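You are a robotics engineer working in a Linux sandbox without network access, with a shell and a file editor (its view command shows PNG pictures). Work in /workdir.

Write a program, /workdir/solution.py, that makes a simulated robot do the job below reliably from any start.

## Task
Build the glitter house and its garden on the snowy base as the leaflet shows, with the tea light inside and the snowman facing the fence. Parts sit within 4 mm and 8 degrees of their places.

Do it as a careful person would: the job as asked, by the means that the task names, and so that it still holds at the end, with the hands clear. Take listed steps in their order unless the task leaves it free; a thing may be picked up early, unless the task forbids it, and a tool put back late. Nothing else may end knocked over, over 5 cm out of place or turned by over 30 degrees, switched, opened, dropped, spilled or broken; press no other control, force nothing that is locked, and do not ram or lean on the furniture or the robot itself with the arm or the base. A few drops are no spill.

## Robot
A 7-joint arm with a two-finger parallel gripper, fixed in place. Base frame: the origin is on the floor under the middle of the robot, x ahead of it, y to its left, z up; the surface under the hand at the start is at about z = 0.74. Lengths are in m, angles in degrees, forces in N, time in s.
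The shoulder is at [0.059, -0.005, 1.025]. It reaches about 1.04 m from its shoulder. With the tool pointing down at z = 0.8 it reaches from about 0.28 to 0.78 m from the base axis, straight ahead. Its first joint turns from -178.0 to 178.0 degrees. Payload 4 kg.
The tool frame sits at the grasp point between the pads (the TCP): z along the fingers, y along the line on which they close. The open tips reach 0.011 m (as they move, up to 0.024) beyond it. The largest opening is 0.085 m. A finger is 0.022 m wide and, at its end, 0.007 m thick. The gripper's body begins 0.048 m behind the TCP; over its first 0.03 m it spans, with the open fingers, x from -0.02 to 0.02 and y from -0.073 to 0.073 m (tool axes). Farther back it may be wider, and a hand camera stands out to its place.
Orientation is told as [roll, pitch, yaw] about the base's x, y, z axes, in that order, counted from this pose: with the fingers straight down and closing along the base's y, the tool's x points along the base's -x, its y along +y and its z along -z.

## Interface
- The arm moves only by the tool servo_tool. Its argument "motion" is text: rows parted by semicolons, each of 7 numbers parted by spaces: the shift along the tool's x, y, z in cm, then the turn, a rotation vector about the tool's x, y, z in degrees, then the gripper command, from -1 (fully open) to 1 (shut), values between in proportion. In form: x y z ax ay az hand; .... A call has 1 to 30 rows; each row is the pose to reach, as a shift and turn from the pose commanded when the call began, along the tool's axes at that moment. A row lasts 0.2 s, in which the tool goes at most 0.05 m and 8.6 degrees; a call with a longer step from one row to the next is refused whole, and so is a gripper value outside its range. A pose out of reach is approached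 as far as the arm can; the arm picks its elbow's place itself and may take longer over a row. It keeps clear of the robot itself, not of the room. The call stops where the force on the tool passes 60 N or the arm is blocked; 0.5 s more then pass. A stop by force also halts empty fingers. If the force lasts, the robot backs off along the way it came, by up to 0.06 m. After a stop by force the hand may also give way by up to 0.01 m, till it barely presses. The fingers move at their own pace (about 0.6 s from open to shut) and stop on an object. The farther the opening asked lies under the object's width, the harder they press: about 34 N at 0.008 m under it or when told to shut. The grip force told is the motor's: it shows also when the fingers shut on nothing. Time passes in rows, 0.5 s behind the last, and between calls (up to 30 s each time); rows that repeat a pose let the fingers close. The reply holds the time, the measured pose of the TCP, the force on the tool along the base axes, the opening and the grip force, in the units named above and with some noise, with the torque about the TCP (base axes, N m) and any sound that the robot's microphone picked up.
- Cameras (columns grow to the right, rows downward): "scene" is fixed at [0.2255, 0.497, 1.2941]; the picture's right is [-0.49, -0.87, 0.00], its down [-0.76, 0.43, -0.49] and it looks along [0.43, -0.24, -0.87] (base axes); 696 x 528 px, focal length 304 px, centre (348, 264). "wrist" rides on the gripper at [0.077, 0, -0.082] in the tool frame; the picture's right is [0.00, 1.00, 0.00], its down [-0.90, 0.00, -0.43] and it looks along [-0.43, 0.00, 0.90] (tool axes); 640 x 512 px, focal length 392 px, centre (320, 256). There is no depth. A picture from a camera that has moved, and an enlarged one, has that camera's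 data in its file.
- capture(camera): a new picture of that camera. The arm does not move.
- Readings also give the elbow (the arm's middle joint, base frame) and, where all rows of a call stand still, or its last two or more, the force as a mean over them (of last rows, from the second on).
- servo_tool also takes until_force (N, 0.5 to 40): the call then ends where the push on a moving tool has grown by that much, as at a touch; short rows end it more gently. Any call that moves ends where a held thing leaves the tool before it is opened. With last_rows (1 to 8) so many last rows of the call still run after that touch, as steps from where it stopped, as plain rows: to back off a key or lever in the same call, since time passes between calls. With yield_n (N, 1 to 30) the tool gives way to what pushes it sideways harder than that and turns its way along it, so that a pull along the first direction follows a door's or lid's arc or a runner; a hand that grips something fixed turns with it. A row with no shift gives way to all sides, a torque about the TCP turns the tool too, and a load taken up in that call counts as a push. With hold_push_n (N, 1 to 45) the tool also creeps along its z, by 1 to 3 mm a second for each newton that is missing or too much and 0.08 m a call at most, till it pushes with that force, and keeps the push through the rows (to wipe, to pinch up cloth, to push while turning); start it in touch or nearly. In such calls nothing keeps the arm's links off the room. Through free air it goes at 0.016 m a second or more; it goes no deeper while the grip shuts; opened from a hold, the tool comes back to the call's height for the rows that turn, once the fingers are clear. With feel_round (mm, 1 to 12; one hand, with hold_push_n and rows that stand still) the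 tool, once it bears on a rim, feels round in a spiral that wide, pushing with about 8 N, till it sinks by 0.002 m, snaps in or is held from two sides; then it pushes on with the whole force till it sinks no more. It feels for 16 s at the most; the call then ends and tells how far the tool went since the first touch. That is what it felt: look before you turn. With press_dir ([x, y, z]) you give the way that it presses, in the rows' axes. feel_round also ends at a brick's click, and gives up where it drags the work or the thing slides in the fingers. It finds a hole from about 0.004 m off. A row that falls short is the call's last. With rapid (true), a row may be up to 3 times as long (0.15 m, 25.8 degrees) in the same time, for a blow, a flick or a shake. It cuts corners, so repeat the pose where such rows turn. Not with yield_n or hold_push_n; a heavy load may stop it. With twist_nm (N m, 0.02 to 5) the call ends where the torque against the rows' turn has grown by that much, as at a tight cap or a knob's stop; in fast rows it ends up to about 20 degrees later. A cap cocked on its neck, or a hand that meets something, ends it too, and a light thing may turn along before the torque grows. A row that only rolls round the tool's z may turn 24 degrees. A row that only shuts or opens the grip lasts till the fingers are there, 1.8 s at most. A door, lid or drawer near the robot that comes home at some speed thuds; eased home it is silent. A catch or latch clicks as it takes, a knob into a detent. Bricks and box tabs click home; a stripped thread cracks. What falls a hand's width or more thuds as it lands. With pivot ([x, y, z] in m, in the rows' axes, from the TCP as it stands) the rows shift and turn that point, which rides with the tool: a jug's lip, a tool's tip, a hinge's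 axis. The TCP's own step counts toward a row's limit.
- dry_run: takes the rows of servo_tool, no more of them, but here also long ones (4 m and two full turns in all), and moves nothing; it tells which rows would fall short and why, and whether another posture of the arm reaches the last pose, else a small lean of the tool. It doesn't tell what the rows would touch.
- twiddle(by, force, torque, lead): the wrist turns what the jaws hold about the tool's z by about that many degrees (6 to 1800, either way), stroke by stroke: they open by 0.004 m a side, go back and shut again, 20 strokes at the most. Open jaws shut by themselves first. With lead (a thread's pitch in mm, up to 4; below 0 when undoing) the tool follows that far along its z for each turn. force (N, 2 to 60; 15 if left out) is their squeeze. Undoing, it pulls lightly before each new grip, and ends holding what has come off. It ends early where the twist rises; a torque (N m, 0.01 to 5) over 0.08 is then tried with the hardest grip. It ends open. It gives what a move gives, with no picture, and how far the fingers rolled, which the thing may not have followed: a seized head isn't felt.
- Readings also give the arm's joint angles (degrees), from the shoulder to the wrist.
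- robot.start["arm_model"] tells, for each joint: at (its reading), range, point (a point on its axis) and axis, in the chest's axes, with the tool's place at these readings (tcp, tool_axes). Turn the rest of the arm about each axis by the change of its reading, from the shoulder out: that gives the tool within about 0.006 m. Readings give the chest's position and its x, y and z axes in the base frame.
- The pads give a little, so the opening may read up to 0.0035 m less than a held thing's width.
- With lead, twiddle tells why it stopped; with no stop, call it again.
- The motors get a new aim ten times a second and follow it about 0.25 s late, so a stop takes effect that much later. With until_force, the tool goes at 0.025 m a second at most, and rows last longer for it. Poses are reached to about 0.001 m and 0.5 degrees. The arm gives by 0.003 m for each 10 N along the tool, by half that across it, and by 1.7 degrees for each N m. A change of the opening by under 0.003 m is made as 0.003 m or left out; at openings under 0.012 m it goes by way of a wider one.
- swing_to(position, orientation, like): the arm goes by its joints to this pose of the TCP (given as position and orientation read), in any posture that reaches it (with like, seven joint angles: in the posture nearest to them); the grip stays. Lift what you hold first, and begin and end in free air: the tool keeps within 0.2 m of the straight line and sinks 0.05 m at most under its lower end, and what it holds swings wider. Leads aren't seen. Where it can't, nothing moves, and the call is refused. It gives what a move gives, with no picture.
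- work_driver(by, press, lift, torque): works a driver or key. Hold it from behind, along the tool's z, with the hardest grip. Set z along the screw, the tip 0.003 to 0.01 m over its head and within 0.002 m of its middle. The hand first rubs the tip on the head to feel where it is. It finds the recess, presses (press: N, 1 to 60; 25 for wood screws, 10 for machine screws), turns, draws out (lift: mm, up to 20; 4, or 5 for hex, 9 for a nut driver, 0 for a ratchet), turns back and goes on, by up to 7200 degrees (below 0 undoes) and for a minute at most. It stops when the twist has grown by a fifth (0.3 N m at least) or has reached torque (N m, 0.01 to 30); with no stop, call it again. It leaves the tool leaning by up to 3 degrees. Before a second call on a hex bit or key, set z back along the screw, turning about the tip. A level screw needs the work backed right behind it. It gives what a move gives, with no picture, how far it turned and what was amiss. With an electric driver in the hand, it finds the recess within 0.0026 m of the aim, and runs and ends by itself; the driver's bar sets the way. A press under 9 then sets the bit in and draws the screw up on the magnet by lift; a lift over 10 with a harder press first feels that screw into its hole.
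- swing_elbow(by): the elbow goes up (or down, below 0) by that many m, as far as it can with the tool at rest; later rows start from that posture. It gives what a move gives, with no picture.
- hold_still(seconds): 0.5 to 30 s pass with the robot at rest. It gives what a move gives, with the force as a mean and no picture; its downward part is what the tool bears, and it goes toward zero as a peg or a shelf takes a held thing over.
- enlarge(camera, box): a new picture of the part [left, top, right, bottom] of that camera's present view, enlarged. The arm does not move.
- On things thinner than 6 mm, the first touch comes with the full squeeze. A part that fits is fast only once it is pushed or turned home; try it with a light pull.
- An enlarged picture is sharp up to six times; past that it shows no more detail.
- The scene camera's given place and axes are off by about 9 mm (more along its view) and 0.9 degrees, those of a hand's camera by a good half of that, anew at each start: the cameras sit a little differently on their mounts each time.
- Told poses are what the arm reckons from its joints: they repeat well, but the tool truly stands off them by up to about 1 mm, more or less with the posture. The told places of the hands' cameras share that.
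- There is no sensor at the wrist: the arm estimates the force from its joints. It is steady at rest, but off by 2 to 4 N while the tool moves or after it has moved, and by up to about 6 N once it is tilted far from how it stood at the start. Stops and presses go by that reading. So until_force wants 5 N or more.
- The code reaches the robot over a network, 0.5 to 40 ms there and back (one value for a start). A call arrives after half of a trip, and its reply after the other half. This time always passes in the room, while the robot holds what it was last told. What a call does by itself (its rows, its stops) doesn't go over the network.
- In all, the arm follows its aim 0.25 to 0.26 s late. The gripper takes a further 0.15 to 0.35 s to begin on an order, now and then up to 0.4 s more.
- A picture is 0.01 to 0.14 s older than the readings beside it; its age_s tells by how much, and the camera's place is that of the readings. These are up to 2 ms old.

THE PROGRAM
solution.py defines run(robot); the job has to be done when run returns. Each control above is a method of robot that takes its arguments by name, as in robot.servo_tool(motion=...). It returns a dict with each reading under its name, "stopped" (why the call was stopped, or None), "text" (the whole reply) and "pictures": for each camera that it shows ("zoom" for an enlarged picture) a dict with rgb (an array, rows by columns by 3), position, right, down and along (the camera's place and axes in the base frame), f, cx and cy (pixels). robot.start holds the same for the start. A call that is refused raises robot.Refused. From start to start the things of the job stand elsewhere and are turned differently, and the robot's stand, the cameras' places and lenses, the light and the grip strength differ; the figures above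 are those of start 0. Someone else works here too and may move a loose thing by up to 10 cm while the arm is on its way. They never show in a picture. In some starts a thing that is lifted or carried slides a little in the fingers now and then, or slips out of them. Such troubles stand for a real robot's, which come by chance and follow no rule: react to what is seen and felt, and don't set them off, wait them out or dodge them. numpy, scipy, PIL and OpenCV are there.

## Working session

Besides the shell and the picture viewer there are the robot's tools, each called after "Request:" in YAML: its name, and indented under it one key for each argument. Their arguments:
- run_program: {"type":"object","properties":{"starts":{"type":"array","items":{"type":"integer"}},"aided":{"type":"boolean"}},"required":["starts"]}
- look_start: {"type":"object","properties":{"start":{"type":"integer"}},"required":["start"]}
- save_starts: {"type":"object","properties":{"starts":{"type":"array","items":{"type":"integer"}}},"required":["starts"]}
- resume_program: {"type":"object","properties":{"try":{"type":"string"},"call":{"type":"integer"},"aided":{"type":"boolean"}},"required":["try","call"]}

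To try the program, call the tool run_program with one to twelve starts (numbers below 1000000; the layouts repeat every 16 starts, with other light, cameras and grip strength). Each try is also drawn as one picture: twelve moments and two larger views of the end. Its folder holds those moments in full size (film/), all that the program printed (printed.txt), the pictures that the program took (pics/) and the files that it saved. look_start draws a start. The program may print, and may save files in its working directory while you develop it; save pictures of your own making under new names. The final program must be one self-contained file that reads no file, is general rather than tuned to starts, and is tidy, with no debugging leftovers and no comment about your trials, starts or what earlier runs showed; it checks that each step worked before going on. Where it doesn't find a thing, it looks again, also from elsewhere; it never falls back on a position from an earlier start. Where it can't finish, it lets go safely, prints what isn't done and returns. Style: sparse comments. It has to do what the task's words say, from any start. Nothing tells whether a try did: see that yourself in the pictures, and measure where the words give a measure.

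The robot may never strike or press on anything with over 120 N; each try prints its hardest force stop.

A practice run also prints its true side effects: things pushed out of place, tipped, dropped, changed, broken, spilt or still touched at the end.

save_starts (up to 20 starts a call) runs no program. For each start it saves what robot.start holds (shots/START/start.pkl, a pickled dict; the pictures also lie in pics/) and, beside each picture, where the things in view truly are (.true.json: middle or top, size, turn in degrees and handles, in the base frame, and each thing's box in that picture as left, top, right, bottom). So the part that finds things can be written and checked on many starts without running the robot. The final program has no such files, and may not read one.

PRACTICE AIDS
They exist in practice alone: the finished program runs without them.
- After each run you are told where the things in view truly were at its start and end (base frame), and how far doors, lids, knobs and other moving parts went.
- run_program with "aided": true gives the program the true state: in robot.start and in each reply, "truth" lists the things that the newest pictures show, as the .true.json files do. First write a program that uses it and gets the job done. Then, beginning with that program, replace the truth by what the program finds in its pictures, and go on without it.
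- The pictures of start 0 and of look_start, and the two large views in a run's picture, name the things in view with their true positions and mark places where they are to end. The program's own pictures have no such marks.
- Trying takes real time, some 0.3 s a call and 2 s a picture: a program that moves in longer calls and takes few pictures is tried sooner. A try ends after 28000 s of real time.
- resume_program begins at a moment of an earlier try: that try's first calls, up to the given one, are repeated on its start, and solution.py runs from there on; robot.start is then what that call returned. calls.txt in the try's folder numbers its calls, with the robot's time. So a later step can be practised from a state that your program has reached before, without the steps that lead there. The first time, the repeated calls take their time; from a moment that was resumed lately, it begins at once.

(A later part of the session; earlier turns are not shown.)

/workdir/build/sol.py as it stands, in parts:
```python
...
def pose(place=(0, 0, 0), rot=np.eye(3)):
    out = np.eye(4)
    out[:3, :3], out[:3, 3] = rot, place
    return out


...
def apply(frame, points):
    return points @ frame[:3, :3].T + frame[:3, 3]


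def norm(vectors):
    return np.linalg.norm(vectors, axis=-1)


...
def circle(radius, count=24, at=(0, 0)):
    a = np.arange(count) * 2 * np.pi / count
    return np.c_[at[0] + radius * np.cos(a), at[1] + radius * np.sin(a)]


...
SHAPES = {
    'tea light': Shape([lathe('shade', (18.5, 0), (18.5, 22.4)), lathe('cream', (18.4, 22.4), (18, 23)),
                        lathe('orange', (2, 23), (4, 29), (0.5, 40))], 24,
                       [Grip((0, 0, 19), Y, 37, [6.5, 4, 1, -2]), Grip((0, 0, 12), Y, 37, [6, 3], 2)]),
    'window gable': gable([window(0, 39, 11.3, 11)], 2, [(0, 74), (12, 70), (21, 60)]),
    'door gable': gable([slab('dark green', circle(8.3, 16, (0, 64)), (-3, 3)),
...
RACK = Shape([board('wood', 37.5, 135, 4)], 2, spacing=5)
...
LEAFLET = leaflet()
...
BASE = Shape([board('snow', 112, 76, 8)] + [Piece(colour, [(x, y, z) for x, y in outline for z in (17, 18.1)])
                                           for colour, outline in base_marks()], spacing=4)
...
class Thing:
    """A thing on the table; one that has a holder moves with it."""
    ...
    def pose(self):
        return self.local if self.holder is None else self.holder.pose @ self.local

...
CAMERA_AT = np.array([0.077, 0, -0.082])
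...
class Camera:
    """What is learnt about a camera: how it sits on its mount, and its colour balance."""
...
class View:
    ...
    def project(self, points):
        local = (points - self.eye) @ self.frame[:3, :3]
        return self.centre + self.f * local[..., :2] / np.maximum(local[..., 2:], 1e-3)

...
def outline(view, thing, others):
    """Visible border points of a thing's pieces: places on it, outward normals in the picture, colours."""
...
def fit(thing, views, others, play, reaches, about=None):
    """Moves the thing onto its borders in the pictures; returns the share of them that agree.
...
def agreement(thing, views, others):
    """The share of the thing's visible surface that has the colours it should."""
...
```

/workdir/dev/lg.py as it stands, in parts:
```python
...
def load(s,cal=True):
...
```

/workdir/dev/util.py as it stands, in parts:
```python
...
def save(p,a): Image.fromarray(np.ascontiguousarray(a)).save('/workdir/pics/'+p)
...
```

```bash
cd /workdir && ls runs/009_start10 | head -20; grep -v 'stop:\|lower #' runs/009_start10/dev.txt | cut -c1-190 | head -120; cat dev/lg.py dev/v4.py
```

```text
calls.txt
dev.txt
film
film.png
pics
printed.txt
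solution.py
views.pkl
calib 0.86 [3.4 -1.2 21.3] yaw -0.5 tilt 0.0/0
calib 0.89 [-0.0 0.7 1.1] yaw -0.1 tilt 0.0/0
survey #19 37s mount [0.3 -5.1 0.3] lost [] leaflet True
tea light #22 t=74 cpu 0.7 lean 0 wind -225 grip [0 0 19] cost 0.0 [-1.2 -0.0 1.0] yaw 0.0 tilt 0.0/0
   close True 36.0/37.0 23.4N [-1.6 0.2 1.0] yaw 0.0 tilt 0.0/0
   load #32 q 0.22 moved [-0.4 -0.3 -0.6] [0.0 -0.2 -0.0] err [-1.6 -0.2 0.5] yaw 0.0 tilt 0.3/0 base [-0.4 0.4 1.1] yaw -0.
   sits True q 0.66 [-0.1 0.1 2.0] yaw 0.0 tilt 0.0/0
window gable #42 t=103 cpu 1.2 lean 30 wind -114 grip [0 0 74] cost 0.0 [0.6 0.7 1.5] yaw -0.2 tilt 0.0/0
   close True 2.8/3.0 38.2N [1.1 0.7 0.5] yaw -0.2 tilt 0.0/0
   load #52 q 0.63 moved [0.7 0.6 -0.3] [0.0 -0.5 -0.5] err [0.9 0.4 0.5] yaw -0.2 tilt 0.8/1 base [0.4 0.8 1.1] yaw -0.
   load #55 q 0.64 moved [0.3 -0.1 0.1] [-0.1 -0.2 0.1] err [1.3 0.4 1.1] yaw -0.5 tilt 0.5/0 base [0.6 0.7 1.1] yaw -0.
   sits True q 0.76 [0.1 -0.3 0.5] yaw -0.3 tilt 0.0/0
low wall #64 t=133 cpu 1.1 lean 20 wind -120 grip [10 0 44] cost 2.5 [0.3 0.4 1.5] yaw -0.2 tilt 0.0/0
   close True 2.8/3.0 38.9N [0.5 0.3 0.5] yaw -0.2 tilt 0.0/1
   load #77 q 0.34 moved [19.1 0.0 2.6] [-0.1 -24.1 0.0] err [-5.8 -5.7 1.7] yaw -0.3 tilt 24.5/0 base [-0.0 0.8 1.1] yaw -0.
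   load #80 q 0.62 moved [-0.1 -0.1 -0.0] [0.1 0.3 0.2] err [-5.4 -6.0 -3.1] yaw -0.2 tilt 0.5/24 base [-0.5 0.2 1.1] yaw -0.
   load #87 q 0.54 moved [0.1 -0.0 -0.0] [0.0 0.1 -0.0] err [-5.7 -5.8 -2.2] yaw 0.4 tilt 0.3/24 base [-0.3 0.5 1.1] yaw 0.
   load #125 q 0.63 moved [-0.1 0.5 -0.1] [-0.4 0.3 -0.5] err [6.0 -5.4 -2.2] yaw -0.6 tilt 0.5/24 base [1.0 -0.2 1.1] yaw -0.
   load #132 q 0.59 moved [-0.2 0.1 0.2] [-0.1 0.4 -0.0] err [7.0 -5.9 -2.4] yaw 0.0 tilt 0.5/24 base [0.7 0.6 1.1] yaw -0.
low wall #171 t=269 cpu 0.4 lean 0 wind -114 grip [0 0 44] cost 0.0 [-0.3 1.7 7.7] yaw -0.4 tilt 0.2/45
   close True 2.8/3.0 39.4N [0.0 1.8 7.7] yaw -0.1 tilt 0.2/45
   load #181 q 0.66 moved [-0.3 -0.3 -0.4] [-0.1 0.5 0.2] err [1.2 1.1 7.2] yaw 0.1 tilt 0.6/44 base [0.5 1.3 1.1] yaw 0.
   load #184 q 0.67 moved [-31.0 0.7 1.4] [0.6 44.9 -0.4] err [9.1 9.8 0.2] yaw 0.5 tilt 44.8/44 base [0.5 1.0 1.1] yaw 0.
   load #191 q 0.66 moved [0.0 0.1 -0.2] [-0.1 0.0 -0.2] err [9.4 9.1 -3.8] yaw 0.3 tilt 25.3/24 base [1.2 1.0 1.1] yaw 0.
   load #236 q 0.26 moved [32.0 -0.3 19.0] [-0.3 -46.4 0.4] err [-1.9 1.6 1.9] yaw 0.5 tilt 46.2/1 base [0.6 1.0 1.1] yaw 0.
   load #239 q 0.64 moved [0.4 -0.1 0.2] [-0.1 -0.5 0.1] err [-2.0 1.5 -0.0] yaw 0.3 tilt 0.1/46 base [0.0 1.3 1.1] yaw 0.
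   load #246 q 0.62 moved [-0.2 0.2 0.5] [0.3 0.2 -0.1] err [-2.1 1.9 -0.4] yaw 0.2 tilt 0.3/46 base [0.3 1.3 1.1] yaw 0.
low wall #285 t=409 cpu 0.4 lean 0 wind -294 grip [0 0 44] cost 0.0 [2.7 -1.0 14.3] yaw -0.6 tilt 0.2/51
   close True 2.8/3.0 38.5N [2.2 -1.2 14.3] yaw -0.6 tilt 0.2/51
   load #298 q 0.30 moved [7.3 0.4 -11.5] [0.2 -9.6 -0.2] err [0.2 0.6 2.1] yaw -0.8 tilt 9.7/51 base [0.1 0.9 1.1] yaw 0.
   load #301 q 0.47 moved [-1.2 -0.2 -13.0] [-0.0 1.1 0.1] err [0.3 1.2 -10.6] yaw -0.4 tilt 1.1/61 base [0.1 0.8 1.1] yaw 0.
   sits True q 0.67 [2.1 2.1 -5.5] yaw -0.5 tilt 0.0/62
low wall #310 t=443 cpu 0.5 lean 0 wind -131 grip [0 0 44] cost 0.0 [0.4 0.2 1.5] yaw -0.4 tilt 0.0/0
   close True 2.8/3.0 38.5N [0.7 0.2 0.5] yaw -0.2 tilt 0.0/0
   load #321 q 0.72 moved [-0.4 -0.4 0.0] [-0.1 0.4 0.3] err [-0.1 0.3 1.0] yaw 0.8 tilt 0.5/0 base [-0.2 1.0 1.1] yaw 0.
   load #324 q 0.66 moved [-0.1 0.2 -0.1] [0.1 -0.1 -0.3] err [0.2 0.3 1.1] yaw 0.5 tilt 0.3/1 base [-0.0 0.9 1.1] yaw 0.
   sits True q 0.56 [0.4 0.4 1.5] yaw -0.5 tilt 0.0/0
door gable #334 t=478 cpu 1.2 lean 20 wind -299 grip [0 0 82] cost 0.0 [0.4 0.8 1.5] yaw -0.0 tilt 0.0/0
   close True 2.8/3.0 37.8N [0.6 0.7 0.5] yaw 0.1 tilt 0.0/0
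   load #347 q 0.36 moved [-0.8 -0.4 0.5] [-0.1 0.5 0.2] err [0.1 -0.0 1.1] yaw 0.4 tilt 0.5/0 base [0.2 0.8 1.1] yaw 0.
   load #350 q 0.64 moved [14.1 -0.1 2.7] [-0.0 -9.9 -0.2] err [-4.2 5.1 3.4] yaw 0.3 tilt 9.9/1 base [0.0 0.9 1.1] yaw 0.
   load #357 q 0.28 moved [-14.8 0.3 1.3] [0.2 10.4 -0.3] err [0.1 0.5 3.4] yaw 0.0 tilt 10.3/9 base [0.0 0.9 1.1] yaw 0.
   base? False [5.0 -4.1 1.1] yaw 0.5 tilt 0.0/0
   base? False [0.0 0.6 1.1] yaw 0.4 tilt 0.0/0
   base? False [0.1 0.5 1.1] yaw 0.4 tilt 0.0/0
   load #415 q 0.00 moved [-0.0 -0.0 0.0] [0.0 -0.0 0.0] err [1.2 0.5 2.7] yaw -0.4 tilt 30.9/30 base [0.1 0.5 1.1] yaw 0.
   load #419 q 0.69 moved [-0.1 -0.3 -0.4] [-0.1 0.0 0.1] err [0.8 0.1 2.2] yaw -0.2 tilt 11.5/11 base [0.3 0.4 1.1] yaw 0.
   load #430 q 0.69 moved [0.2 -0.0 -0.3] [0.0 -0.1 -0.0] err [-0.0 0.8 1.6] yaw -0.3 tilt 9.3/9 base [0.4 0.6 1.1] yaw 0.
   confirm fails door gable 0.01
   search #495 cpu 2 q 0.21 [0.7 0.7 0.8] yaw 0.1 tilt 77.2/76
door gable #499 t=704 cpu 2.9 lean 37 wind -283 grip [0 0 40] cost 4.0 [0.6 0.4 1.2] yaw 0.3 tilt 76.7/76
   close True 64.0/64.0 28.3N [0.1 -0.7 1.2] yaw 0.2 tilt 76.7/76
   load #513 q 0.63 moved [-0.6 -0.0 -0.1] [0.0 0.1 1.2] err [-0.3 -0.0 0.4] yaw -0.4 tilt 0.2/0 base [-0.5 0.3 1.1] yaw 0.
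   load #516 q 0.70 moved [-0.0 0.0 0.6] [-0.0 0.1 0.2] err [-0.5 -0.6 1.6] yaw -0.2 tilt 0.3/0 base [-0.3 -0.3 1.1] yaw 0.
   sits True q 0.50 [0.1 -0.1 1.5] yaw -0.5 tilt 0.0/0
roof #526 t=744 cpu 1.2 lean 10 wind -184 grip [0 0 59] cost 0.0 [0.5 0.0 1.0] yaw -0.2 tilt 0.0/0
   close True 16.8/16.0 34.2N [0.3 0.4 1.0] yaw -0.1 tilt 0.0/0
   load #537 q 0.86 moved [0.5 -0.3 0.1] [-0.2 -0.4 0.0] err [0.3 0.1 1.5] yaw 0.3 tilt 0.4/0 base [-0.3 0.6 1.1] yaw 0.
   sits True q 0.93 [-0.3 1.2 1.0] yaw 0.5 tilt 0.0/0
blue tree #546 t=774 cpu 0.6 lean 0 wind -121 grip [0 0 30] cost 0.0 [0.9 0.7 1.5] yaw 0.0 tilt 0.0/0
   close True 18.1/18.8 15.8N [1.0 0.6 0.5] yaw 0.0 tilt 0.0/0
   load #562 q 0.09 moved [19.3 0.4 -10.0] [0.2 -42.5 0.2] err [-0.3 1.1 -17.4] yaw 0.0 tilt 42.5/0 base [0.3 0.7 1.1] yaw 0.
   load #566 q 0.43 moved [-1.9 -0.0 -9.4] [-0.1 -0.3 0.0] err [-9.8 10.4 -20.7] yaw 0.0 tilt 0.5/42 base [1.2 0.4 1.1] yaw 0.
   load #573 q 0.41 moved [0.1 -0.1 1.9] [-0.0 0.4 0.0] err [-10.1 10.1 -19.3] yaw 0.0 tilt 0.3/42 base [0.8 0.2 1.1] yaw 0.
   base? False [-0.2 2.2 1.1] yaw 0.4 tilt 0.0/0
   base? False [0.1 1.1 1.1] yaw 0.3 tilt 0.0/0
   base? False [0.1 1.1 1.1] yaw 0.3 tilt 0.0/0
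   load #620 q 0.00 moved [0.0 0.0 0.0] [-0.0 0.0 0.0] err [-1.7 -0.8 -23.1] yaw 0.0 tilt 32.3/10 base [-0.1 1.3 1.1] yaw 0.
   base? False [-0.1 1.3 1.1] yaw 0.3 tilt 0.0/0
   load #624 q 0.37 moved [0.4 0.0 0.1] [-0.0 0.1 -0.0] err [-13.8 0.2 -19.1] yaw 0.0 tilt 0.1/43 base [-0.1 1.3 1.1] yaw 0.
   confirm fails blue tree 0.00
   search #637 cpu 2 q 0.15 [-0.1 0.3 2.3] yaw 0.0 tilt 105.5/102
blue tree #637 t=921 cpu 2.4 None [-0.1 0.3 2.3] yaw 0.0 tilt 105.5/102
blue tree #637 t=921 cpu 0.1 None [-0.1 0.3 2.3] yaw 0.0 tilt 105.5/102
blue tree #638 t=925 cpu 0.1 None [-0.1 0.3 2.3] yaw 0.0 tilt 105.5/102
blue tree #638 t=925 cpu 0.1 None [-0.1 0.3 2.3] yaw 0.0 tilt 105.5/102
blue tree #639 t=927 cpu 0.1 None [-0.1 0.3 2.3] yaw 0.0 tilt 105.5/102
blue tree #639 t=927 cpu 0.1 None [-0.1 0.3 2.3] yaw 0.0 tilt 105.5/102
blue tree #640 t=929 cpu 0.1 None [-0.1 0.3 2.3] yaw 0.0 tilt 105.5/102
blue tree #640 t=929 cpu 0.1 None [-0.1 0.3 2.3] yaw 0.0 tilt 105.5/102
blue tree #641 t=931 cpu 0.1 None [-0.1 0.3 2.3] yaw 0.0 tilt 105.5/102
blue tree #641 t=931 cpu 0.1 None [-0.1 0.3 2.3] yaw 0.0 tilt 105.5/102
gold tree #645 t=943 cpu 0.5 lean 0 wind -219 grip [0 0 35] cost 0.0 [0.1 -0.2 1.0] yaw 0.0 tilt 0.0/0
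   close True 20.9/21.0 6.3N [0.3 -0.3 0.0] yaw 0.0 tilt 0.0/0
   load #658 q 0.07 moved [11.4 -0.2 -6.5] [-0.4 -20.7 0.1] err [2.0 0.9 -8.5] yaw 0.0 tilt 20.6/1 base [0.0 0.9 1.1] yaw 0.
   load #661 q 0.15 moved [1.5 0.1 -10.0] [0.1 -1.7 -0.0] err [4.6 0.7 -17.5] yaw 0.0 tilt 1.6/21 base [-0.1 1.1 1.1] yaw 0.
   confirm fails gold tree 0.01
   sits False q 0.01 [32.9 23.0 17.0] yaw 0.0 tilt 0.0/102
   confirm fails gold tree 0.05
   search #673 cpu 2 q 0.10 [0.5 0.4 0.3] yaw 0.0 tilt 103.1/102
gold tree #675 t=986 cpu 2.7 lean 42 wind -42 grip [0 0 35] cost 0.0 [2.5 1.4 0.5] yaw 0.0 tilt 102.4/102
   close True 22.4/21.0 19.9N [4.9 3.4 0.5] yaw 0.0 tilt 102.4/101
   load #689 q 0.66 moved [-0.4 0.0 1.0] [-0.2 -0.2 -0.0] err [1.6 0.8 -4.0] yaw 0.0 tilt 0.5/1 base [-0.4 0.4 1.1] yaw 0.
   sits True q 0.78 [-0.3 -0.0 2.0] yaw 0.0 tilt 0.0/0
green tree #699 t=1023 cpu 0.5 lean 0 wind -299 grip [0 0 41] cost 0.0 [0.6 1.1 1.5] yaw 0.0 tilt 0.0/0
   close True 23.2/24.6 7.0N [-0.5 0.0 0.5] yaw 0.0 tilt 0.0/0
   load #714 q 0.66 moved [14.6 -0.7 -12.4] [-0.5 -22.6 -0.2] err [1.4 -2.3 -15.5] yaw 0.0 tilt 22.5/0 base [-0.1 1.3 1.1] yaw 0.
   load #717 q 0.62 moved [-0.4 0.2 4.2] [-0.1 1.6 0.0] err [4.1 -5.9 -8.4] yaw 0.0 tilt 1.9/23 base [-0.2 1.7 1.1] yaw 0.
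   sits False q 0.46 [13.5 -10.5 2.9] yaw 0.0 tilt 6.4/39
   confirm fails green tree 0.38
   search #729 cpu 3 q 0.06 [-2.6 2.0 -3.5] yaw 0.0 tilt 50.0/39
green tree #734 t=1085 cpu 4.4 lean 10 wind -282 grip [0 0 41] cost 0.0 [-1.4 2.7 -3.1] yaw 0.0 tilt 40.2/39
   close True 25.2/24.6 13.5N [-3.0 3.3 -3.1] yaw 0.0 tilt 40.2/39
   load #747 q 0.20 moved [-0.1 0.1 -0.6] [0.8 0.7 -0.0] err [-5.0 3.0 0.1] yaw 0.0 tilt 0.8/2 base [0.4 1.0 1.1] yaw 0.
   load #750 q 0.21 moved [9.3 -0.0 1.3] [0.3 -11.7 0.2] err [-4.9 3.5 0.5] yaw 0.0 tilt 11.6/2 base [0.8 0.8 1.1] yaw 0.
   load #757 q 0.21 moved [-0.3 -0.0 -0.3] [0.0 1.4 -0.0] err [-5.2 4.1 -0.8] yaw 0.0 tilt 1.6/10 base [0.5 0.9 1.1] yaw 0.
   load #795 q 0.25 moved [0.9 0.8 0.1] [0.1 -0.5 0.0] err [3.2 6.0 -1.1] yaw 0.0 tilt 0.5/7 base [1.5 3.0 1.1] yaw -0.
   confirm fails green tree 0.06
   search #806 cpu 1 q 0.01 [0.4 0.8 1.5] yaw 0.0 tilt 0.0/0
green tree #808 t=1197 cpu 1.5 lean 0 wind -117 grip [0 0 41] cost 0.0 [0.2 0.9 1.5] yaw 0.0 tilt 0.0/0
   close True 17.6/24.6 13.0N [0.6 0.4 0.5] yaw 0.0 tilt 0.0/1
   load #826 q 0.10 moved [0.0 -0.0 0.0] [0.0 0.0 -0.0] err [0.3 0.7 0.8] yaw 0.0 tilt 0.1/0 base [0.2 1.0 1.1] yaw 0.
   confirm fails green tree 0.30
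   sits False q 0.30 [-0.1 0.1 2.5] yaw 0.0 tilt 0.0/0
   confirm fails green tree 0.20
   search #858 cpu 14 q 0.01 [-2.6 -1.3 13.5] yaw 0.0 tilt 0.0/0
   confirm fails green tree 0.17
   search #883 cpu 13 q 0.12 [-2.5 -1.1 13.5] yaw 0.0 tilt 0.0/0
   confirm fails green tree 0.17
   search #908 cpu 13 q 0.12 [-2.4 -0.9 13.5] yaw 0.0 tilt 0.0/0
import sys,time,pickle,json,os; sys.path.insert(0,'/workdir/build')
from sol import *
from PIL import Image
NAMES={'battery tea light':'tea light','picket fence':'fence','snowman figure':'snowman','model lamp post':'lamp post','tiny present':'present','red roof':'roof'}
def true_pose(t,shape):
    p=spin(t['yaw'],t['centre']); p[:3,3]-=p[:3,:3]@shape.middle; p[2,3]=t['foot_top_z'][0]; return p
def load(s,cal=True):
    log,T=pickle.load(open(f'/workdir/runs/008_start{s}/log.pkl','rb'))
    cam=Camera(); V=[View(l[1],cam,l[2],l[3]) for l in log]; tags=[l[0] for l in log]
    b=T['snowy base'][0]; B=spin(b['yaw'],(*b['centre'][:2],.74))
    f=f'/workdir/dev/cal{s}.pkl'
    if cal and os.path.exists(f): B,cam.mount=pickle.load(open(f,'rb'))
    else:
        t=time.time(); B0=B
        c=spot_base(V[0],.74,B[:2,3]+.03,.1); B=c[0][0]; print('spot',c[0][1],gap(B,B0))
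        B,q=fit_base(V[:1],B,(8,6,4)); print(q)
        use=[v for v,t in zip(V,tags) if t in('first','survey','calib')]
        B,q=fit_base(use,B,(9,8,6,4,3,2,2),calibrate=True)
        print(s,B[:3,3].round(4),round(yaw_of(B),2),b['centre'],b['yaw'],(cam.mount[:3,3]*1000).round(2),rotvec(cam.mount[:3,:3]).round(2),round(q,2),round(time.time()-t,1))
        pickle.dump((B,cam.mount),open(f,'wb'))
    for v in V: v.refresh()
    things=[]
    for n,l in T.items():
        m=NAMES.get(n,n)
        for t in l:
            if m in SHAPES: things.append(Thing(m,SHAPES[m],true_pose(t,SHAPES[m])))
            if m=='wall stand': things.append(Thing('rack',RACK,true_pose(t,RACK)))
    things.append(Thing('base',BASE,B))
    return V,tags,things,T
def show(name,im): Image.fromarray(np.clip(im,0,255).astype(np.uint8)).save('/workdir/pics/'+name)
if __name__=='__main__':
    for s in (3,5,9,10): V,tags,things,T=load(s,False)
    for n,l in T.items(): print(n,l[0]['centre'],l[0]['size'],l[0]['yaw'],l[0].get('foot_top_z'))
from lg import *
np.set_printoptions(precision=1,suppress=True,linewidth=200)
def draw(v,things,img=None,sc=1):
    im=cv2.resize(np.clip(v.rgb*1.3,0,255).astype(np.uint8),None,fx=sc,fy=sc,interpolation=cv2.INTER_CUBIC) if img is None else img
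    for t in things:
        p,n,c=outline(v,t,things)
        for u in v.project(apply(t.pose,p)): cv2.circle(im,tuple(((u+.5)*sc-.5).round().astype(int).tolist()),0,(255,255,0),-1)
    return im
if __name__=='__main__':
  for s in map(int,sys.argv[1:]):
    V,tags,things,T=load(s); S=[v for v,t in zip(V,tags) if t in('first','survey','calib')]
    balance(S); base=things[-1]; known=[base]; lvl=base.pose[2,3]
    masks=[v.without(known,2) for v in S]
    for n in ('leaflet','rack','roof','tea light','green tree','gold tree','blue tree','present','snowman','lamp post'):
        sh={'leaflet':LEAFLET,'rack':FULL_RACK}.get(n) or SHAPES[n]; t0=time.time()
        step=.004 if sh.radius<.05 else .008
        pl=grid(base.pose[:2,3],.6,step); pl=np.c_[pl,np.full(len(pl),lvl)]; pl=pl[(abs(apply(inverse(known[1].pose),pl)[:,1]+.2)<.25)] if len(known)>1 else pl
        c=hunt(sh,S,masks,pl,attitudes(sh),3); t1=time.time(); out=[]
        for p in c:
            th=Thing(n,sh,p); big=sh.radius>.1
            q=fit(th,S,known,(20,20,0,0,0,15*(sh.folds<24)),(16,12,8,5,3) if big else (6,4,3)); out.append((q,agreement(th,S,known),th))
        tr=[t for t in things if t.name==n]
        if n=='leaflet': l=T['glitter house leaflet'][0]; tr=[Thing(n,sh,true_pose(l,sh))]
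        print(f'{n:11s}',' | '.join(f'{q:.2f} {a:.2f} {norm(th.pose[:3,3]-tr[0].pose[:3,3])*1000:5.1f} {(yaw_of(th.pose)-yaw_of(tr[0].pose)+180)%360-180:4.0f}' for q,a,th in out),f'{t1-t0:.1f} {time.time()-t1:.1f}')
        best=max(out,key=lambda o:o[0]*o[1])[2]; known.append(best); masks=[m*v.without([best],1) for m,v in zip(masks,S)]
    show('a.png',np.vstack([np.hstack([draw(S[2],known),draw(S[3],known)]),np.hstack([draw(S[4],known),draw(S[1],known)])]))
```

```bash
cd /workdir && grep -v 'stop:\|lower #' runs/009_start10/dev.txt | cut -c1-190 | tail -n +135 | grep -v 'green tree' | head -50; ls runs/009_start10/pics | head -30 | tr '\n' ' '; cat runs/009_start10/pics/077_wrist.json
cat > dev/rl.py <<'E'
import sys,time,pickle,json,os; sys.path.insert(0,'/workdir/build')
from sol import *
from PIL import Image
np.set_printoptions(precision=1,suppress=True,linewidth=200)
NAMES={'battery tea light':'tea light','picket fence':'fence','snowman figure':'snowman','model lamp post':'lamp post','tiny present':'present','red roof':'roof','snowy base':'base','wall stand':'rack'}
ALL=dict(SHAPES,base=BASE,rack=RACK,leaflet=LEAFLET)
class Run:
    def __init__(s,d):
        import glob
        s.d=glob.glob(f'/workdir/runs/{d}*')[0]; L,m,g=pickle.load(open(s.d+'/views.pkl','rb'))
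        s.L={l[0]:l for l in L}; s.cam=Camera(); s.cam.mount,s.cam.gain=m,g
    def get(s,n):
        _,tool,op,things,truth=s.L[n][:5]
        p=json.load(open(f'{s.d}/pics/{n:03d}_wrist.json')); p['rgb']=np.array(Image.open(f'{s.d}/pics/{n:03d}_wrist.png').convert('RGB'))
        p.setdefault('f',p.get('focal'))
        return View(p,s.cam,tool,op),[Thing(a,ALL[a],b) for a,b in things],truth
def draw(v,things,sc=1,only=None):
    im=cv2.resize(np.clip(v.rgb*1.3,0,255).astype(np.uint8),None,fx=sc,fy=sc,interpolation=cv2.INTER_CUBIC)
    for t in only or things:
        p,n,c=outline(v,t,things)
        for u in v.project(apply(t.pose,p)): cv2.circle(im,tuple(((u+.5)*sc-.5).round().astype(int).tolist()),0,(255,255,0),-1)
    return im
def crop(v,im,t,sc,h=110):
    c=((v.project(t.middle)+.5)*sc).astype(int); im=cv2.copyMakeBorder(im,*[h*sc]*4,cv2.BORDER_CONSTANT); return im[c[1]:c[1]+2*h*sc,c[0]:c[0]+2*h*sc]
def show(name,im): Image.fromarray(np.clip(im,0,255).astype(np.uint8)).save('/workdir/pics/'+name)
def tile(ims,n):
    ims=list(ims); ims+=[ims[0]*0]*(-len(ims)%n); return np.vstack([np.hstack(ims[i:i+n]) for i in range(0,len(ims),n)])
E
```

```text
   search #1084 cpu 14 q 0.02 [-2.2 -1.0 13.5] yaw 0.0 tilt 0.0/0
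   !approach: it does not stay put
   search #1110 cpu 13 q 0.02 [-2.4 -1.0 13.5] yaw 0.0 tilt 0.0/0
   search #1135 cpu 14 q 0.01 [-2.3 -1.0 13.5] yaw 0.0 tilt 0.0/0
   search #1160 cpu 14 q 0.15 [-2.7 -0.7 13.5] yaw 0.0 tilt 0.0/0
   search #1183 cpu 13 q 0.14 [-2.3 -1.3 13.5] yaw 0.0 tilt 0.0/0
   search #1208 cpu 14 q 0.02 [-2.6 -0.9 13.5] yaw 0.0 tilt 0.0/0
   !approach: it does not stay put
present #1212 t=2151 cpu 0.6 lean 0 wind -47 grip [0 0 20] cost 0.0 [1.2 0.6 1.1] yaw -0.3 tilt 0.0/0
   close True 20.0/20.0 29.4N [1.4 -0.7 1.1] yaw -0.4 tilt 0.0/0
   load #1225 q 0.27 moved [-0.1 0.0 -2.2] [-0.1 0.7 0.1] err [-1.4 -0.8 -1.2] yaw -0.3 tilt 0.8/0 base [0.1 0.9 1.1] yaw 0.
   load #1232 q 0.63 moved [0.3 -0.1 -0.1] [-0.0 0.1 0.1] err [-1.0 -1.2 -1.2] yaw 0.2 tilt 0.2/1 base [0.1 0.7 1.1] yaw 0.
   sits True q 0.63 [0.5 0.4 2.1] yaw -0.2 tilt 0.0/0
snowman #1265 t=2231 cpu 5.7 lean 0 wind -154 grip [0 0 24] cost 0.8 [0.8 0.1 1.5] yaw 1.4 tilt 0.0/0
   confirm fails snowman 0.42
snowman #1280 t=2263 cpu 3.4 lean 0 wind -335 grip [0 0 24] cost 0.8 [0.4 0.9 1.5] yaw -1.4 tilt 0.0/0
   close True 23.7/24.4 23.0N [0.2 0.6 0.5] yaw -1.4 tilt 0.0/0
   load #1291 q 0.12 moved [0.0 0.0 0.0] [0.0 0.0 0.0] err [1.3 -0.3 0.1] yaw -2.3 tilt 0.3/6 base [0.8 0.1 1.1] yaw -0.
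   load #1294 q 0.12 moved [0.0 0.0 -0.0] [-0.0 0.0 0.0] err [0.7 -0.5 -0.4] yaw -1.8 tilt 0.2/6 base [0.8 0.0 1.1] yaw -0.
   load #1301 q 0.15 moved [0.0 0.0 0.0] [-0.0 0.0 0.0] err [0.3 -0.5 0.1] yaw -1.8 tilt 0.2/6 base [0.9 0.2 1.1] yaw -0.
   load #1338 q 0.14 moved [4.8 0.2 3.0] [1.2 -10.2 4.8] err [0.6 -0.6 2.2] yaw 2.9 tilt 10.4/9 base [1.6 0.6 1.1] yaw -0.
   load #1341 q 0.12 moved [-1.2 0.5 -3.3] [1.4 3.6 -5.4] err [2.0 -1.0 -0.9] yaw -2.3 tilt 4.0/7 base [1.3 0.4 1.1] yaw -0.
snowman #1349 t=2361 cpu 1.2 lean 0 wind -75 grip [0 0 24] cost 0.8 [1.0 0.7 -0.5] yaw -1.4 tilt 0.3/0
   close True 23.7/24.4 19.7N [1.6 -0.7 -0.5] yaw -1.4 tilt 0.3/0
   load #1362 q 0.16 moved [-0.1 0.3 -0.8] [-0.3 0.8 0.5] err [1.3 -1.1 -1.3] yaw -0.6 tilt 0.8/0 base [1.0 0.3 1.1] yaw -0.
   load #1365 q 0.15 moved [-0.2 -0.0 -0.8] [0.0 0.9 -0.8] err [1.4 -2.1 -1.9] yaw -1.9 tilt 1.2/1 base [0.8 0.1 1.1] yaw -0.
   load #1372 q 0.16 moved [-0.0 -0.1 0.1] [0.0 0.4 0.1] err [1.3 -2.3 -2.0] yaw -2.0 tilt 0.5/2 base [0.8 0.2 1.1] yaw -0.
   sits True q 0.58 [-0.0 0.7 2.5] yaw -0.0 tilt 0.0/0
lamp post #1386 t=2415 cpu 0.6 lean 0 wind -119 grip [0 0 60] cost 0.0 [0.5 -0.2 1.0] yaw 0.0 tilt 0.0/0
   close True 15.5/15.6 23.8N [0.6 -0.2 1.0] yaw 0.0 tilt 0.0/1
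   load #1397 q 0.62 moved [0.9 -0.1 0.4] [-0.3 -0.7 0.0] err [0.6 0.0 1.6] yaw 0.0 tilt 1.1/1 base [0.9 0.2 1.1] yaw -0.
   load #1400 q 0.66 moved [-0.3 0.2 -0.3] [-0.0 0.4 0.0] err [0.8 0.2 0.5] yaw 0.0 tilt 0.6/1 base [1.2 0.3 1.1] yaw -0.
   sits True q 0.80 [0.8 0.9 2.0] yaw 0.0 tilt 0.0/0
fence #1409 t=2448 cpu 1.3 lean 0 wind -224 grip [0 0 22] cost 4.0 [0.0 0.5 1.0] yaw -0.2 tilt 0.0/0
   close True 48.4/49.0 24.8N [1.1 -0.1 1.0] yaw 0.1 tilt 0.0/0
   load #1422 q 0.81 moved [0.8 0.1 -0.6] [0.0 -0.7 0.0] err [0.0 0.5 -0.1] yaw 0.0 tilt 0.8/0 base [0.8 0.2 1.1] yaw -0.
   sits True q 0.71 [0.6 -0.7 1.0] yaw -0.1 tilt 0.0/0
fence #1431 t=2477 cpu 0.8 lean 0 wind -137 grip [0 0 28] cost 1.2 [1.4 0.8 1.0] yaw -0.1 tilt 0.0/0
   close True 2.8/3.0 38.5N [0.4 -0.1 1.0] yaw -0.0 tilt 0.0/0
   load #1442 q 0.34 moved [7.9 0.4 -6.4] [0.1 -13.8 -0.3] err [3.2 -2.1 -5.3] yaw -0.4 tilt 13.6/0 base [0.0 0.4 1.1] yaw -0.
   load #1445 q 0.34 moved [-3.3 0.2 4.1] [-0.0 8.6 -0.2] err [1.8 -0.3 -3.3] yaw -0.0 tilt 8.5/14 base [0.4 0.3 1.1] yaw -0.
   load #1452 q 0.64 moved [-4.5 -0.0 2.2] [-0.1 9.8 0.0] err [0.6 0.1 -0.7] yaw -0.1 tilt 10.0/5 base [0.3 0.3 1.1] yaw -0.
   sits True q 0.73 [0.7 0.4 1.0] yaw -0.1 tilt 0.0/0
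end #1460 sim 2516s real 2506s cpu 356s
000_scene.json 000_scene.png 000_wrist.json 000_wrist.png 002_wrist.json 002_wrist.png 005_wrist.json 005_wrist.png 007_wrist.json 007_wrist.png 009_wrist.json 009_wrist.png 012_wrist.json 012_wrist.png 014_wrist.json 014_wrist.png 018_wrist.json 018_wrist.png 021_wrist.json 021_wrist.png 023_wrist.json 023_wrist.png 027_wrist.json 027_wrist.png 034_wrist.json 034_wrist.png 040_wrist.json 040_wrist.png 048_wrist.json 048_wrist.png cat: runs/009_start10/pics/077_wrist.json: No such file or directory
```

```bash
cd /workdir && head -40 runs/009_start10/calls.txt | cut -c1-120; ls runs/009_start10/pics | grep -c wrist.png; cat runs/009_start10/pics/034_wrist.json; python3 -c "
import pickle
L=pickle.load(open('runs/009_start10/views.pkl','rb'))[0]; print(len(L),[l[0] for l in L][:40])"; ls runs/009_start10/pics | grep wrist.png | cut -d_ -f1 | sort -n | head -42 | tr '\n' ' '
```

```text
1 3.7 s swing_to
2 3.7 s capture
3 6.4 s servo_tool
4 6.4 s capture
5 8.2 s servo_tool
6 8.3 s capture
7 10.3 s servo_tool
8 10.3 s capture
9 12.4 s servo_tool
10 12.4 s capture
11 14.2 s servo_tool
12 14.2 s capture
13 23.8 s servo_tool
14 26.3 s servo_tool
15 26.3 s capture
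16 31.0 s servo_tool
17 31.0 s capture
18 35.2 s servo_tool
19 35.2 s capture
20 69.9 s servo_tool
21 74.0 s servo_tool
22 74.0 s capture
23 75.0 s servo_tool
24 75.7 s servo_tool
25 76.6 s servo_tool
26 77.5 s servo_tool
27 78.4 s servo_tool
28 78.5 s capture
29 80.5 s servo_tool
30 82.2 s servo_tool
31 86.3 s servo_tool
32 86.3 s capture
33 88.2 s servo_tool
34 89.1 s servo_tool
35 90.0 s servo_tool
36 92.5 s servo_tool
37 94.2 s servo_tool
38 95.4 s servo_tool
39 95.4 s capture
40 101.3 s servo_tool
304
{"position": [0.5805, 0.4426, 0.8577], "right": [0.0007, -1.0, -0.004], "down": [-0.9023, -0.0023, 0.4312], "along": [-0.4312, 0.0033, -0.9023], "f": 392.2, "cx": 320.0, "cy": 256.0, "age_s": 0.031}303 [2, 4, 6, 8, 10, 12, 15, 17, 19, 22, 28, 32, 39, 42, 48, 52, 55, 62, 64, 70, 77, 80, 87, 125, 132, 171, 177, 181, 184, 191, 236, 239, 246, 285, 291, 298, 301, 308, 310, 316]
000 002 005 007 009 012 014 018 021 023 027 034 040 048 052 059 064 067 075 078 084 093 096 104 147 154 197 203 208 211 219 267 270 277 318 325 332 335 343 345 351 357 
```

```bash
cd /workdir && python3 - <<'E'
import re
s=open('dev/rl.py').read()
s=s.replace("s.L={l[0]:l for l in L};","s.L={l[0]:l for l in L}; s.P=sorted([(int(os.path.basename(f).split('_')[0]),f[:-5],json.load(open(f))) for f in glob.glob(s.d+'/pics/*_wrist.json')],key=lambda a:a[0]);")
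s=s.replace("""        p=json.load(open(f'{s.d}/pics/{n:03d}_wrist.json')); p['rgb']=np.array(Image.open(f'{s.d}/pics/{n:03d}_wrist.png').convert('RGB'))
        p.setdefault('f',p.get('focal'))
""","""        k=list(s.L).index(n)+1
        _,f,p=min(s.P,key=lambda a:norm(a[2]['position']-apply(tool,CAMERA_AT))//.001+abs(s.P.index(a)-k)*1e-3); p=dict(p)
        assert norm(p['position']-apply(tool,CAMERA_AT))<.002
        p['rgb']=np.array(Image.open(f+'.png').convert('RGB'))
""")
open('dev/rl.py','w').write(s)
E
cat > dev/h1.py <<'E'
from rl import *
R=Run('009'); ims=[]
for n,name in [(32,'tea light'),(77,'low wall'),(347,'door gable'),(562,'blue tree'),(658,'gold tree'),(714,'green tree'),(1225,'present'),(1291,'snowman'),(1442,'fence')]:
    v,th,tr=R.get(n); t=min([x for x in th if x.name==name],key=lambda x:norm(x.middle-v.hand[0].pose[:3,3]))
    others=[x for x in th if x is not t]
    a=agreement(t,[v],others); f=fit(Thing(name,t.shape,t.pose),[v],others,(.7,.3,3,.5,3,.5),(5,3,2,1.5))
    print(n,name,round(f,2),round(a,2))
    ims.append(crop(v,draw(v,th,2,[t]),t,2))
show('a.png',tile(ims,3))
E
cd dev && python3 h1.py
```

```text
32 tea light 0.71 0.7
77 low wall 0.93 0.59
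347 door gable 0.77 0.8
562 blue tree 0.62 0.63
658 gold tree 0.64 0.66
714 green tree 0.7 0.71
1225 present 0.96 0.57
1291 snowman 0.63 0.52
1442 fence 0.92 0.58
```

View /workdir/pics/a.png

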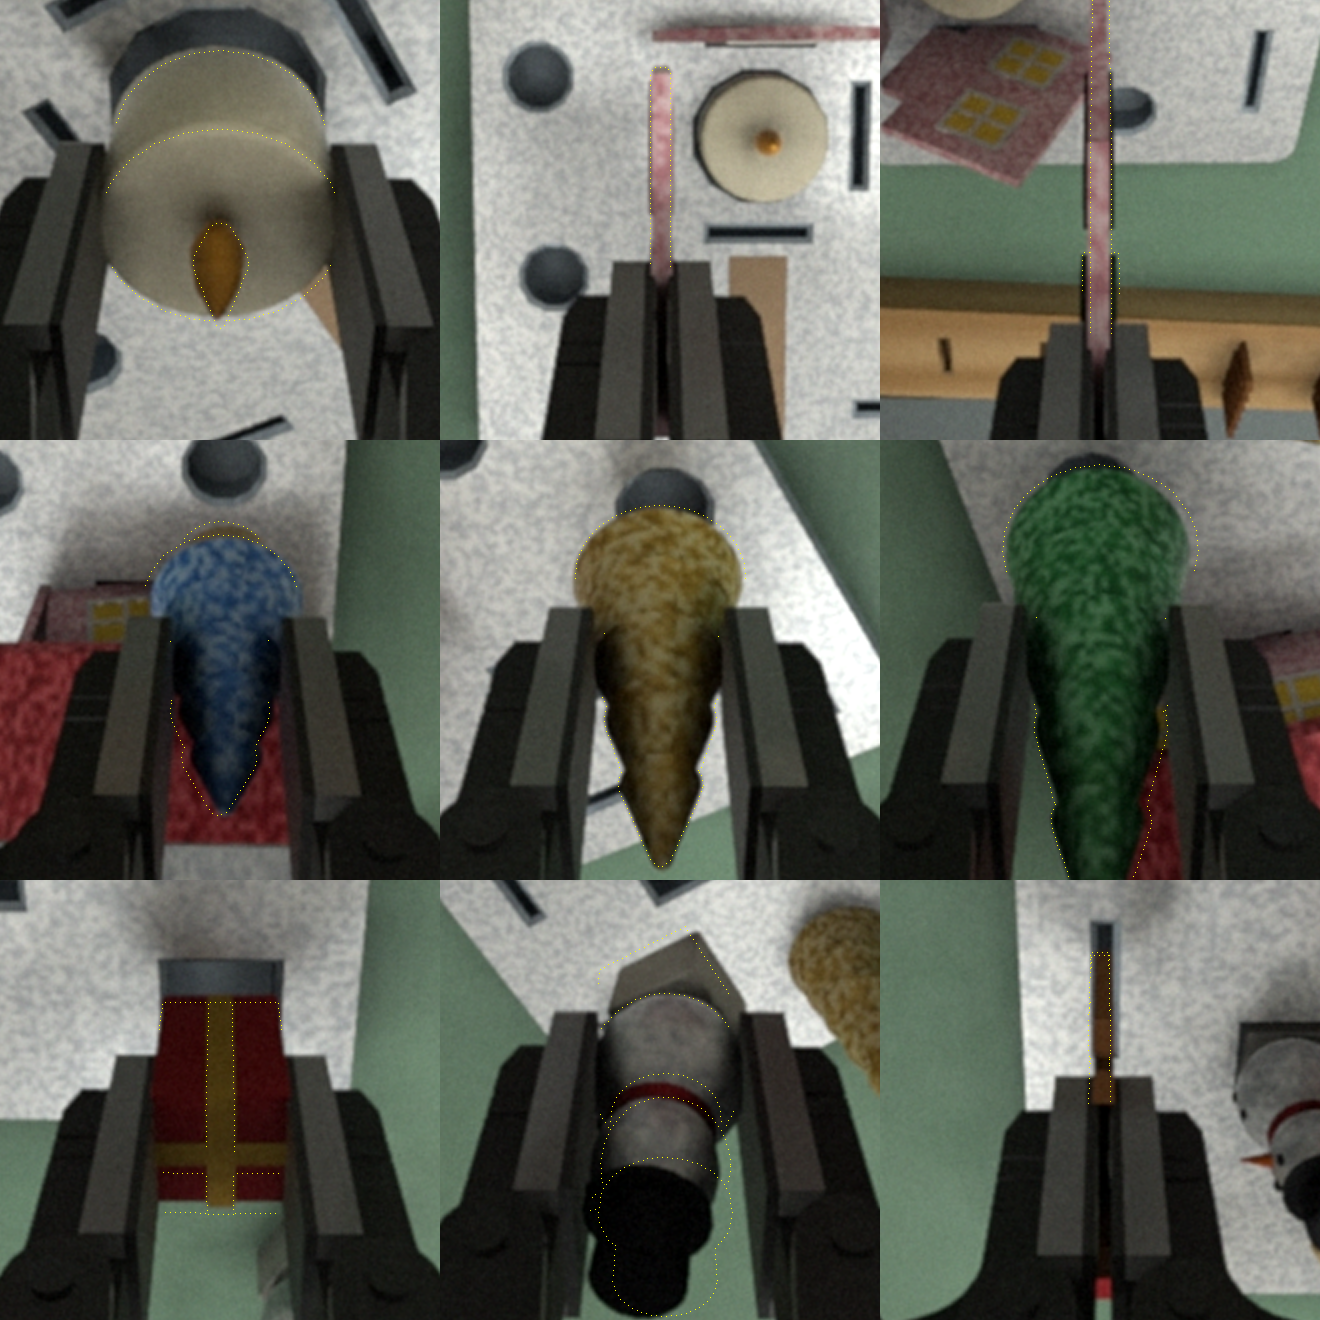

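```bash
cd /workdir; ls runs dev; cat runs/009_start10/printed.txt | tail -30; cat start0/pics/000_scene.json
```

```text
dev:
build.sh
c1.py
cal10.pkl
cal3.pkl
cal5.pkl
cal9.pkl
calib.py
col.pkl
d1.py
e1.py
e2.py
e3.py
e4.py
e5.py
e6.py
h1.py
h6.npy
head.py
hook.py
lg.py
mont.py
rl.py
t1.py
t2.py
t3.py
util.py
v1.py
v2.py
v3.py
v4.py
v5.py
v6.py
v7.py
v8.py
v9.py

runs:
002_start0
003_start0
004_start13
005_start6
006_start1
006_start14
006_start17
006_start24
006_start30
006_start8
007_start1
007_start24
008_start10
008_start3
008_start5
008_start9
009_start10
low wall: it does not go in
low wall: it does not go in
door gable: it does not go in
blue tree: it does not go in
blue tree: the hand has no room or reach to take it
blue tree: the hand has no room or reach to take it
blue tree: the hand has no room or reach to take it
blue tree: the hand has no room or reach to take it
blue tree: the hand has no room or reach to take it
green tree: it does not go in
green tree: it does not stay put
green tree: it does not stay put
green tree: it does not stay put
snowman: it is not between the fingers
snowman: it does not go in
Not in place: blue tree, green tree
{"position": [0.2255, 0.497, 1.2941], "right": [-0.4881, -0.8728, 0.0], "down": [-0.7616, 0.4259, -0.4884], "along": [0.4263, -0.2384, -0.8726], "f": 303.9, "cx": 348.0, "cy": 264.0, "age_s": 0.022}
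```

```bash
cd /workdir && python3 - <<'E'
import pickle,json,glob,numpy as np
np.set_printoptions(precision=2,suppress=True)
for s in range(16):
    d=pickle.load(open(f'shots/{s}/start.pkl','rb')); p=d['pictures']['scene']
    T=json.load(open(glob.glob(f'shots/{s}/pics/*scene.true.json')[0]))
    T=T if isinstance(T,list) else T.get('things',T)
    b=[t for t in T if t['name']=='snowy base'][0]
    v=np.array(b['centre'])-p['position']; l=np.array([p['right'],p['down'],p['along']])@v
    print(s,np.array(p['position']),round(p['f']),'base',np.array(b['centre'][:2]),round(b['yaw']),'dist %.2f elev %.0f az-rel %.0f'%(np.linalg.norm(v),np.degrees(np.arcsin(-v[2]/np.linalg.norm(v))),(np.degrees(np.arctan2(v[1],v[0]))-b['yaw']+180)%360-180),'px',(l[:2]/l[2]*p['f']+[p['cx'],p['cy']]).round())
print(T[3]); print(d['arm_model']); print([k for k in d])
E
ls runs/005_start6/pics | head -5; cat $(ls runs/005_start6/pics/*zoom*.json | head -1)
```

```text
0 [0.23 0.5  1.29] 304 base [0.49 0.46] -41 dist 0.61 elev 64 az-rel 32 px [300. 288.]
1 [0.22 0.64 1.45] 292 base [0.41 0.32] -136 dist 0.80 elev 62 az-rel 76 px [289. 309.]
2 [0.4  0.5  1.29] 233 base [0.47 0.42] 140 dist 0.56 elev 79 az-rel 173 px [298. 348.]
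3 [0.4  0.49 1.45] 295 base [0.52 0.4 ] -43 dist 0.72 elev 78 az-rel 4 px [279. 389.]
4 [0.4  0.65 1.45] 265 base [0.44 0.41] -47 dist 0.74 elev 71 az-rel -34 px [272. 300.]
5 [0.06 0.5  1.45] 322 base [0.48 0.47] -44 dist 0.82 elev 59 az-rel 40 px [325. 312.]
6 [0.06 0.65 1.3 ] 305 base [0.49 0.46] -31 dist 0.72 elev 50 az-rel 8 px [422. 306.]
7 [ 0.4  -0.49  1.46] 332 base [0.43 0.45] -30 dist 1.18 elev 37 az-rel 118 px [400. 238.]
8 [0.05 0.64 1.3 ] 266 base [0.31 0.34] 36 dist 0.68 elev 54 az-rel -86 px [267. 322.]
9 [ 0.4  -0.49  1.46] 352 base [0.58 0.16] -2 dist 0.98 elev 46 az-rel 76 px [344. 258.]
10 [0.4  0.5  1.29] 273 base [0.33 0.51] -43 dist 0.55 elev 83 az-rel -150 px [379. 336.]
11 [0.23 0.64 1.3 ] 330 base [0.51 0.47] -29 dist 0.64 elev 59 az-rel -3 px [320. 301.]
12 [ 0.4  -0.49  1.3 ] 337 base [0.35 0.4 ] 133 dist 1.04 elev 32 az-rel -40 px [270. 251.]
13 [0.06 0.65 1.45] 322 base [0.42 0.42] -47 dist 0.82 elev 59 az-rel 15 px [422. 320.]
14 [0.05 0.64 1.29] 289 base [0.41 0.37] -45 dist 0.71 elev 50 az-rel 8 px [251. 251.]
15 [0.22 0.64 1.45] 274 base [0.56 0.48] -38 dist 0.80 elev 62 az-rel 12 px [204. 361.]
{'name': 'low wall', 'centre': [0.357, 0.582, 0.774], 'size': [0.055, 0.003, 0.055], 'yaw': -46.0, 'tilt': 0, 'foot_top_z': [0.747, 0.802], 'box': [276, 387, 298, 408]}
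{'at': [95.19, 19.99, -1.86, 77.27, 0.64, 82.79, 83.02], 'range': [[-175.0, 175.0], [-126.0, 126.0], [-175.0, 175.0], [2.0, 145.0], [-175.0, 175.0], [-117.0, 117.0], [-175.0, 175.0]], 'point': [[0.06, 0.0, -0.1284], [0.0654, 0.0005, 0.0], [0.0652, 0.0727, 0.1977], [0.0524, 0.1435, 0.3955], [0.0208, 0.348, 0.3692], [0.0078, 0.4522, 0.3559], [0.0076, 0.4521, 0.1884]], 'axis': [[0.0, 0.0, 1.0], [-0.9959, -0.0905, 0.0], [0.0309, -0.3404, -0.9398], [-0.9926, -0.1208, 0.0111], [0.1212, -0.9846, 0.1262], [-0.9925, -0.1222, -0.0001], [-0.0001, 0.0007, 1.0]], 'slides': [False, False, False, False, False, False, False], 'tcp': [0.0076, 0.452, 0.0464], 'tool_axes': [[-1.0, -0.0006, -0.0001], [-0.0006, 1.0, -0.0007], [0.0001, -0.0007, -1.0]]}
['stopped', 'text', 'time', 'position', 'orientation', 'contact_force', 'torque', 'opening', 'finger_force', 'joint angles', 'elbow', 'chest position', 'chest axes', 'pictures', 'arm_model']
000_scene.json
000_scene.png
000_wrist.json
000_wrist.png
006_wrist.json
{"position": [0.261, 0.1744, 0.913], "right": [-0.3663, 0.9305, -0.0002], "down": [0.4589, 0.1808, 0.8699], "along": [0.8095, 0.3185, -0.4933], "f": 1767.5, "cx": 320.0, "cy": 361.9, "age_s": 0.016}
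```

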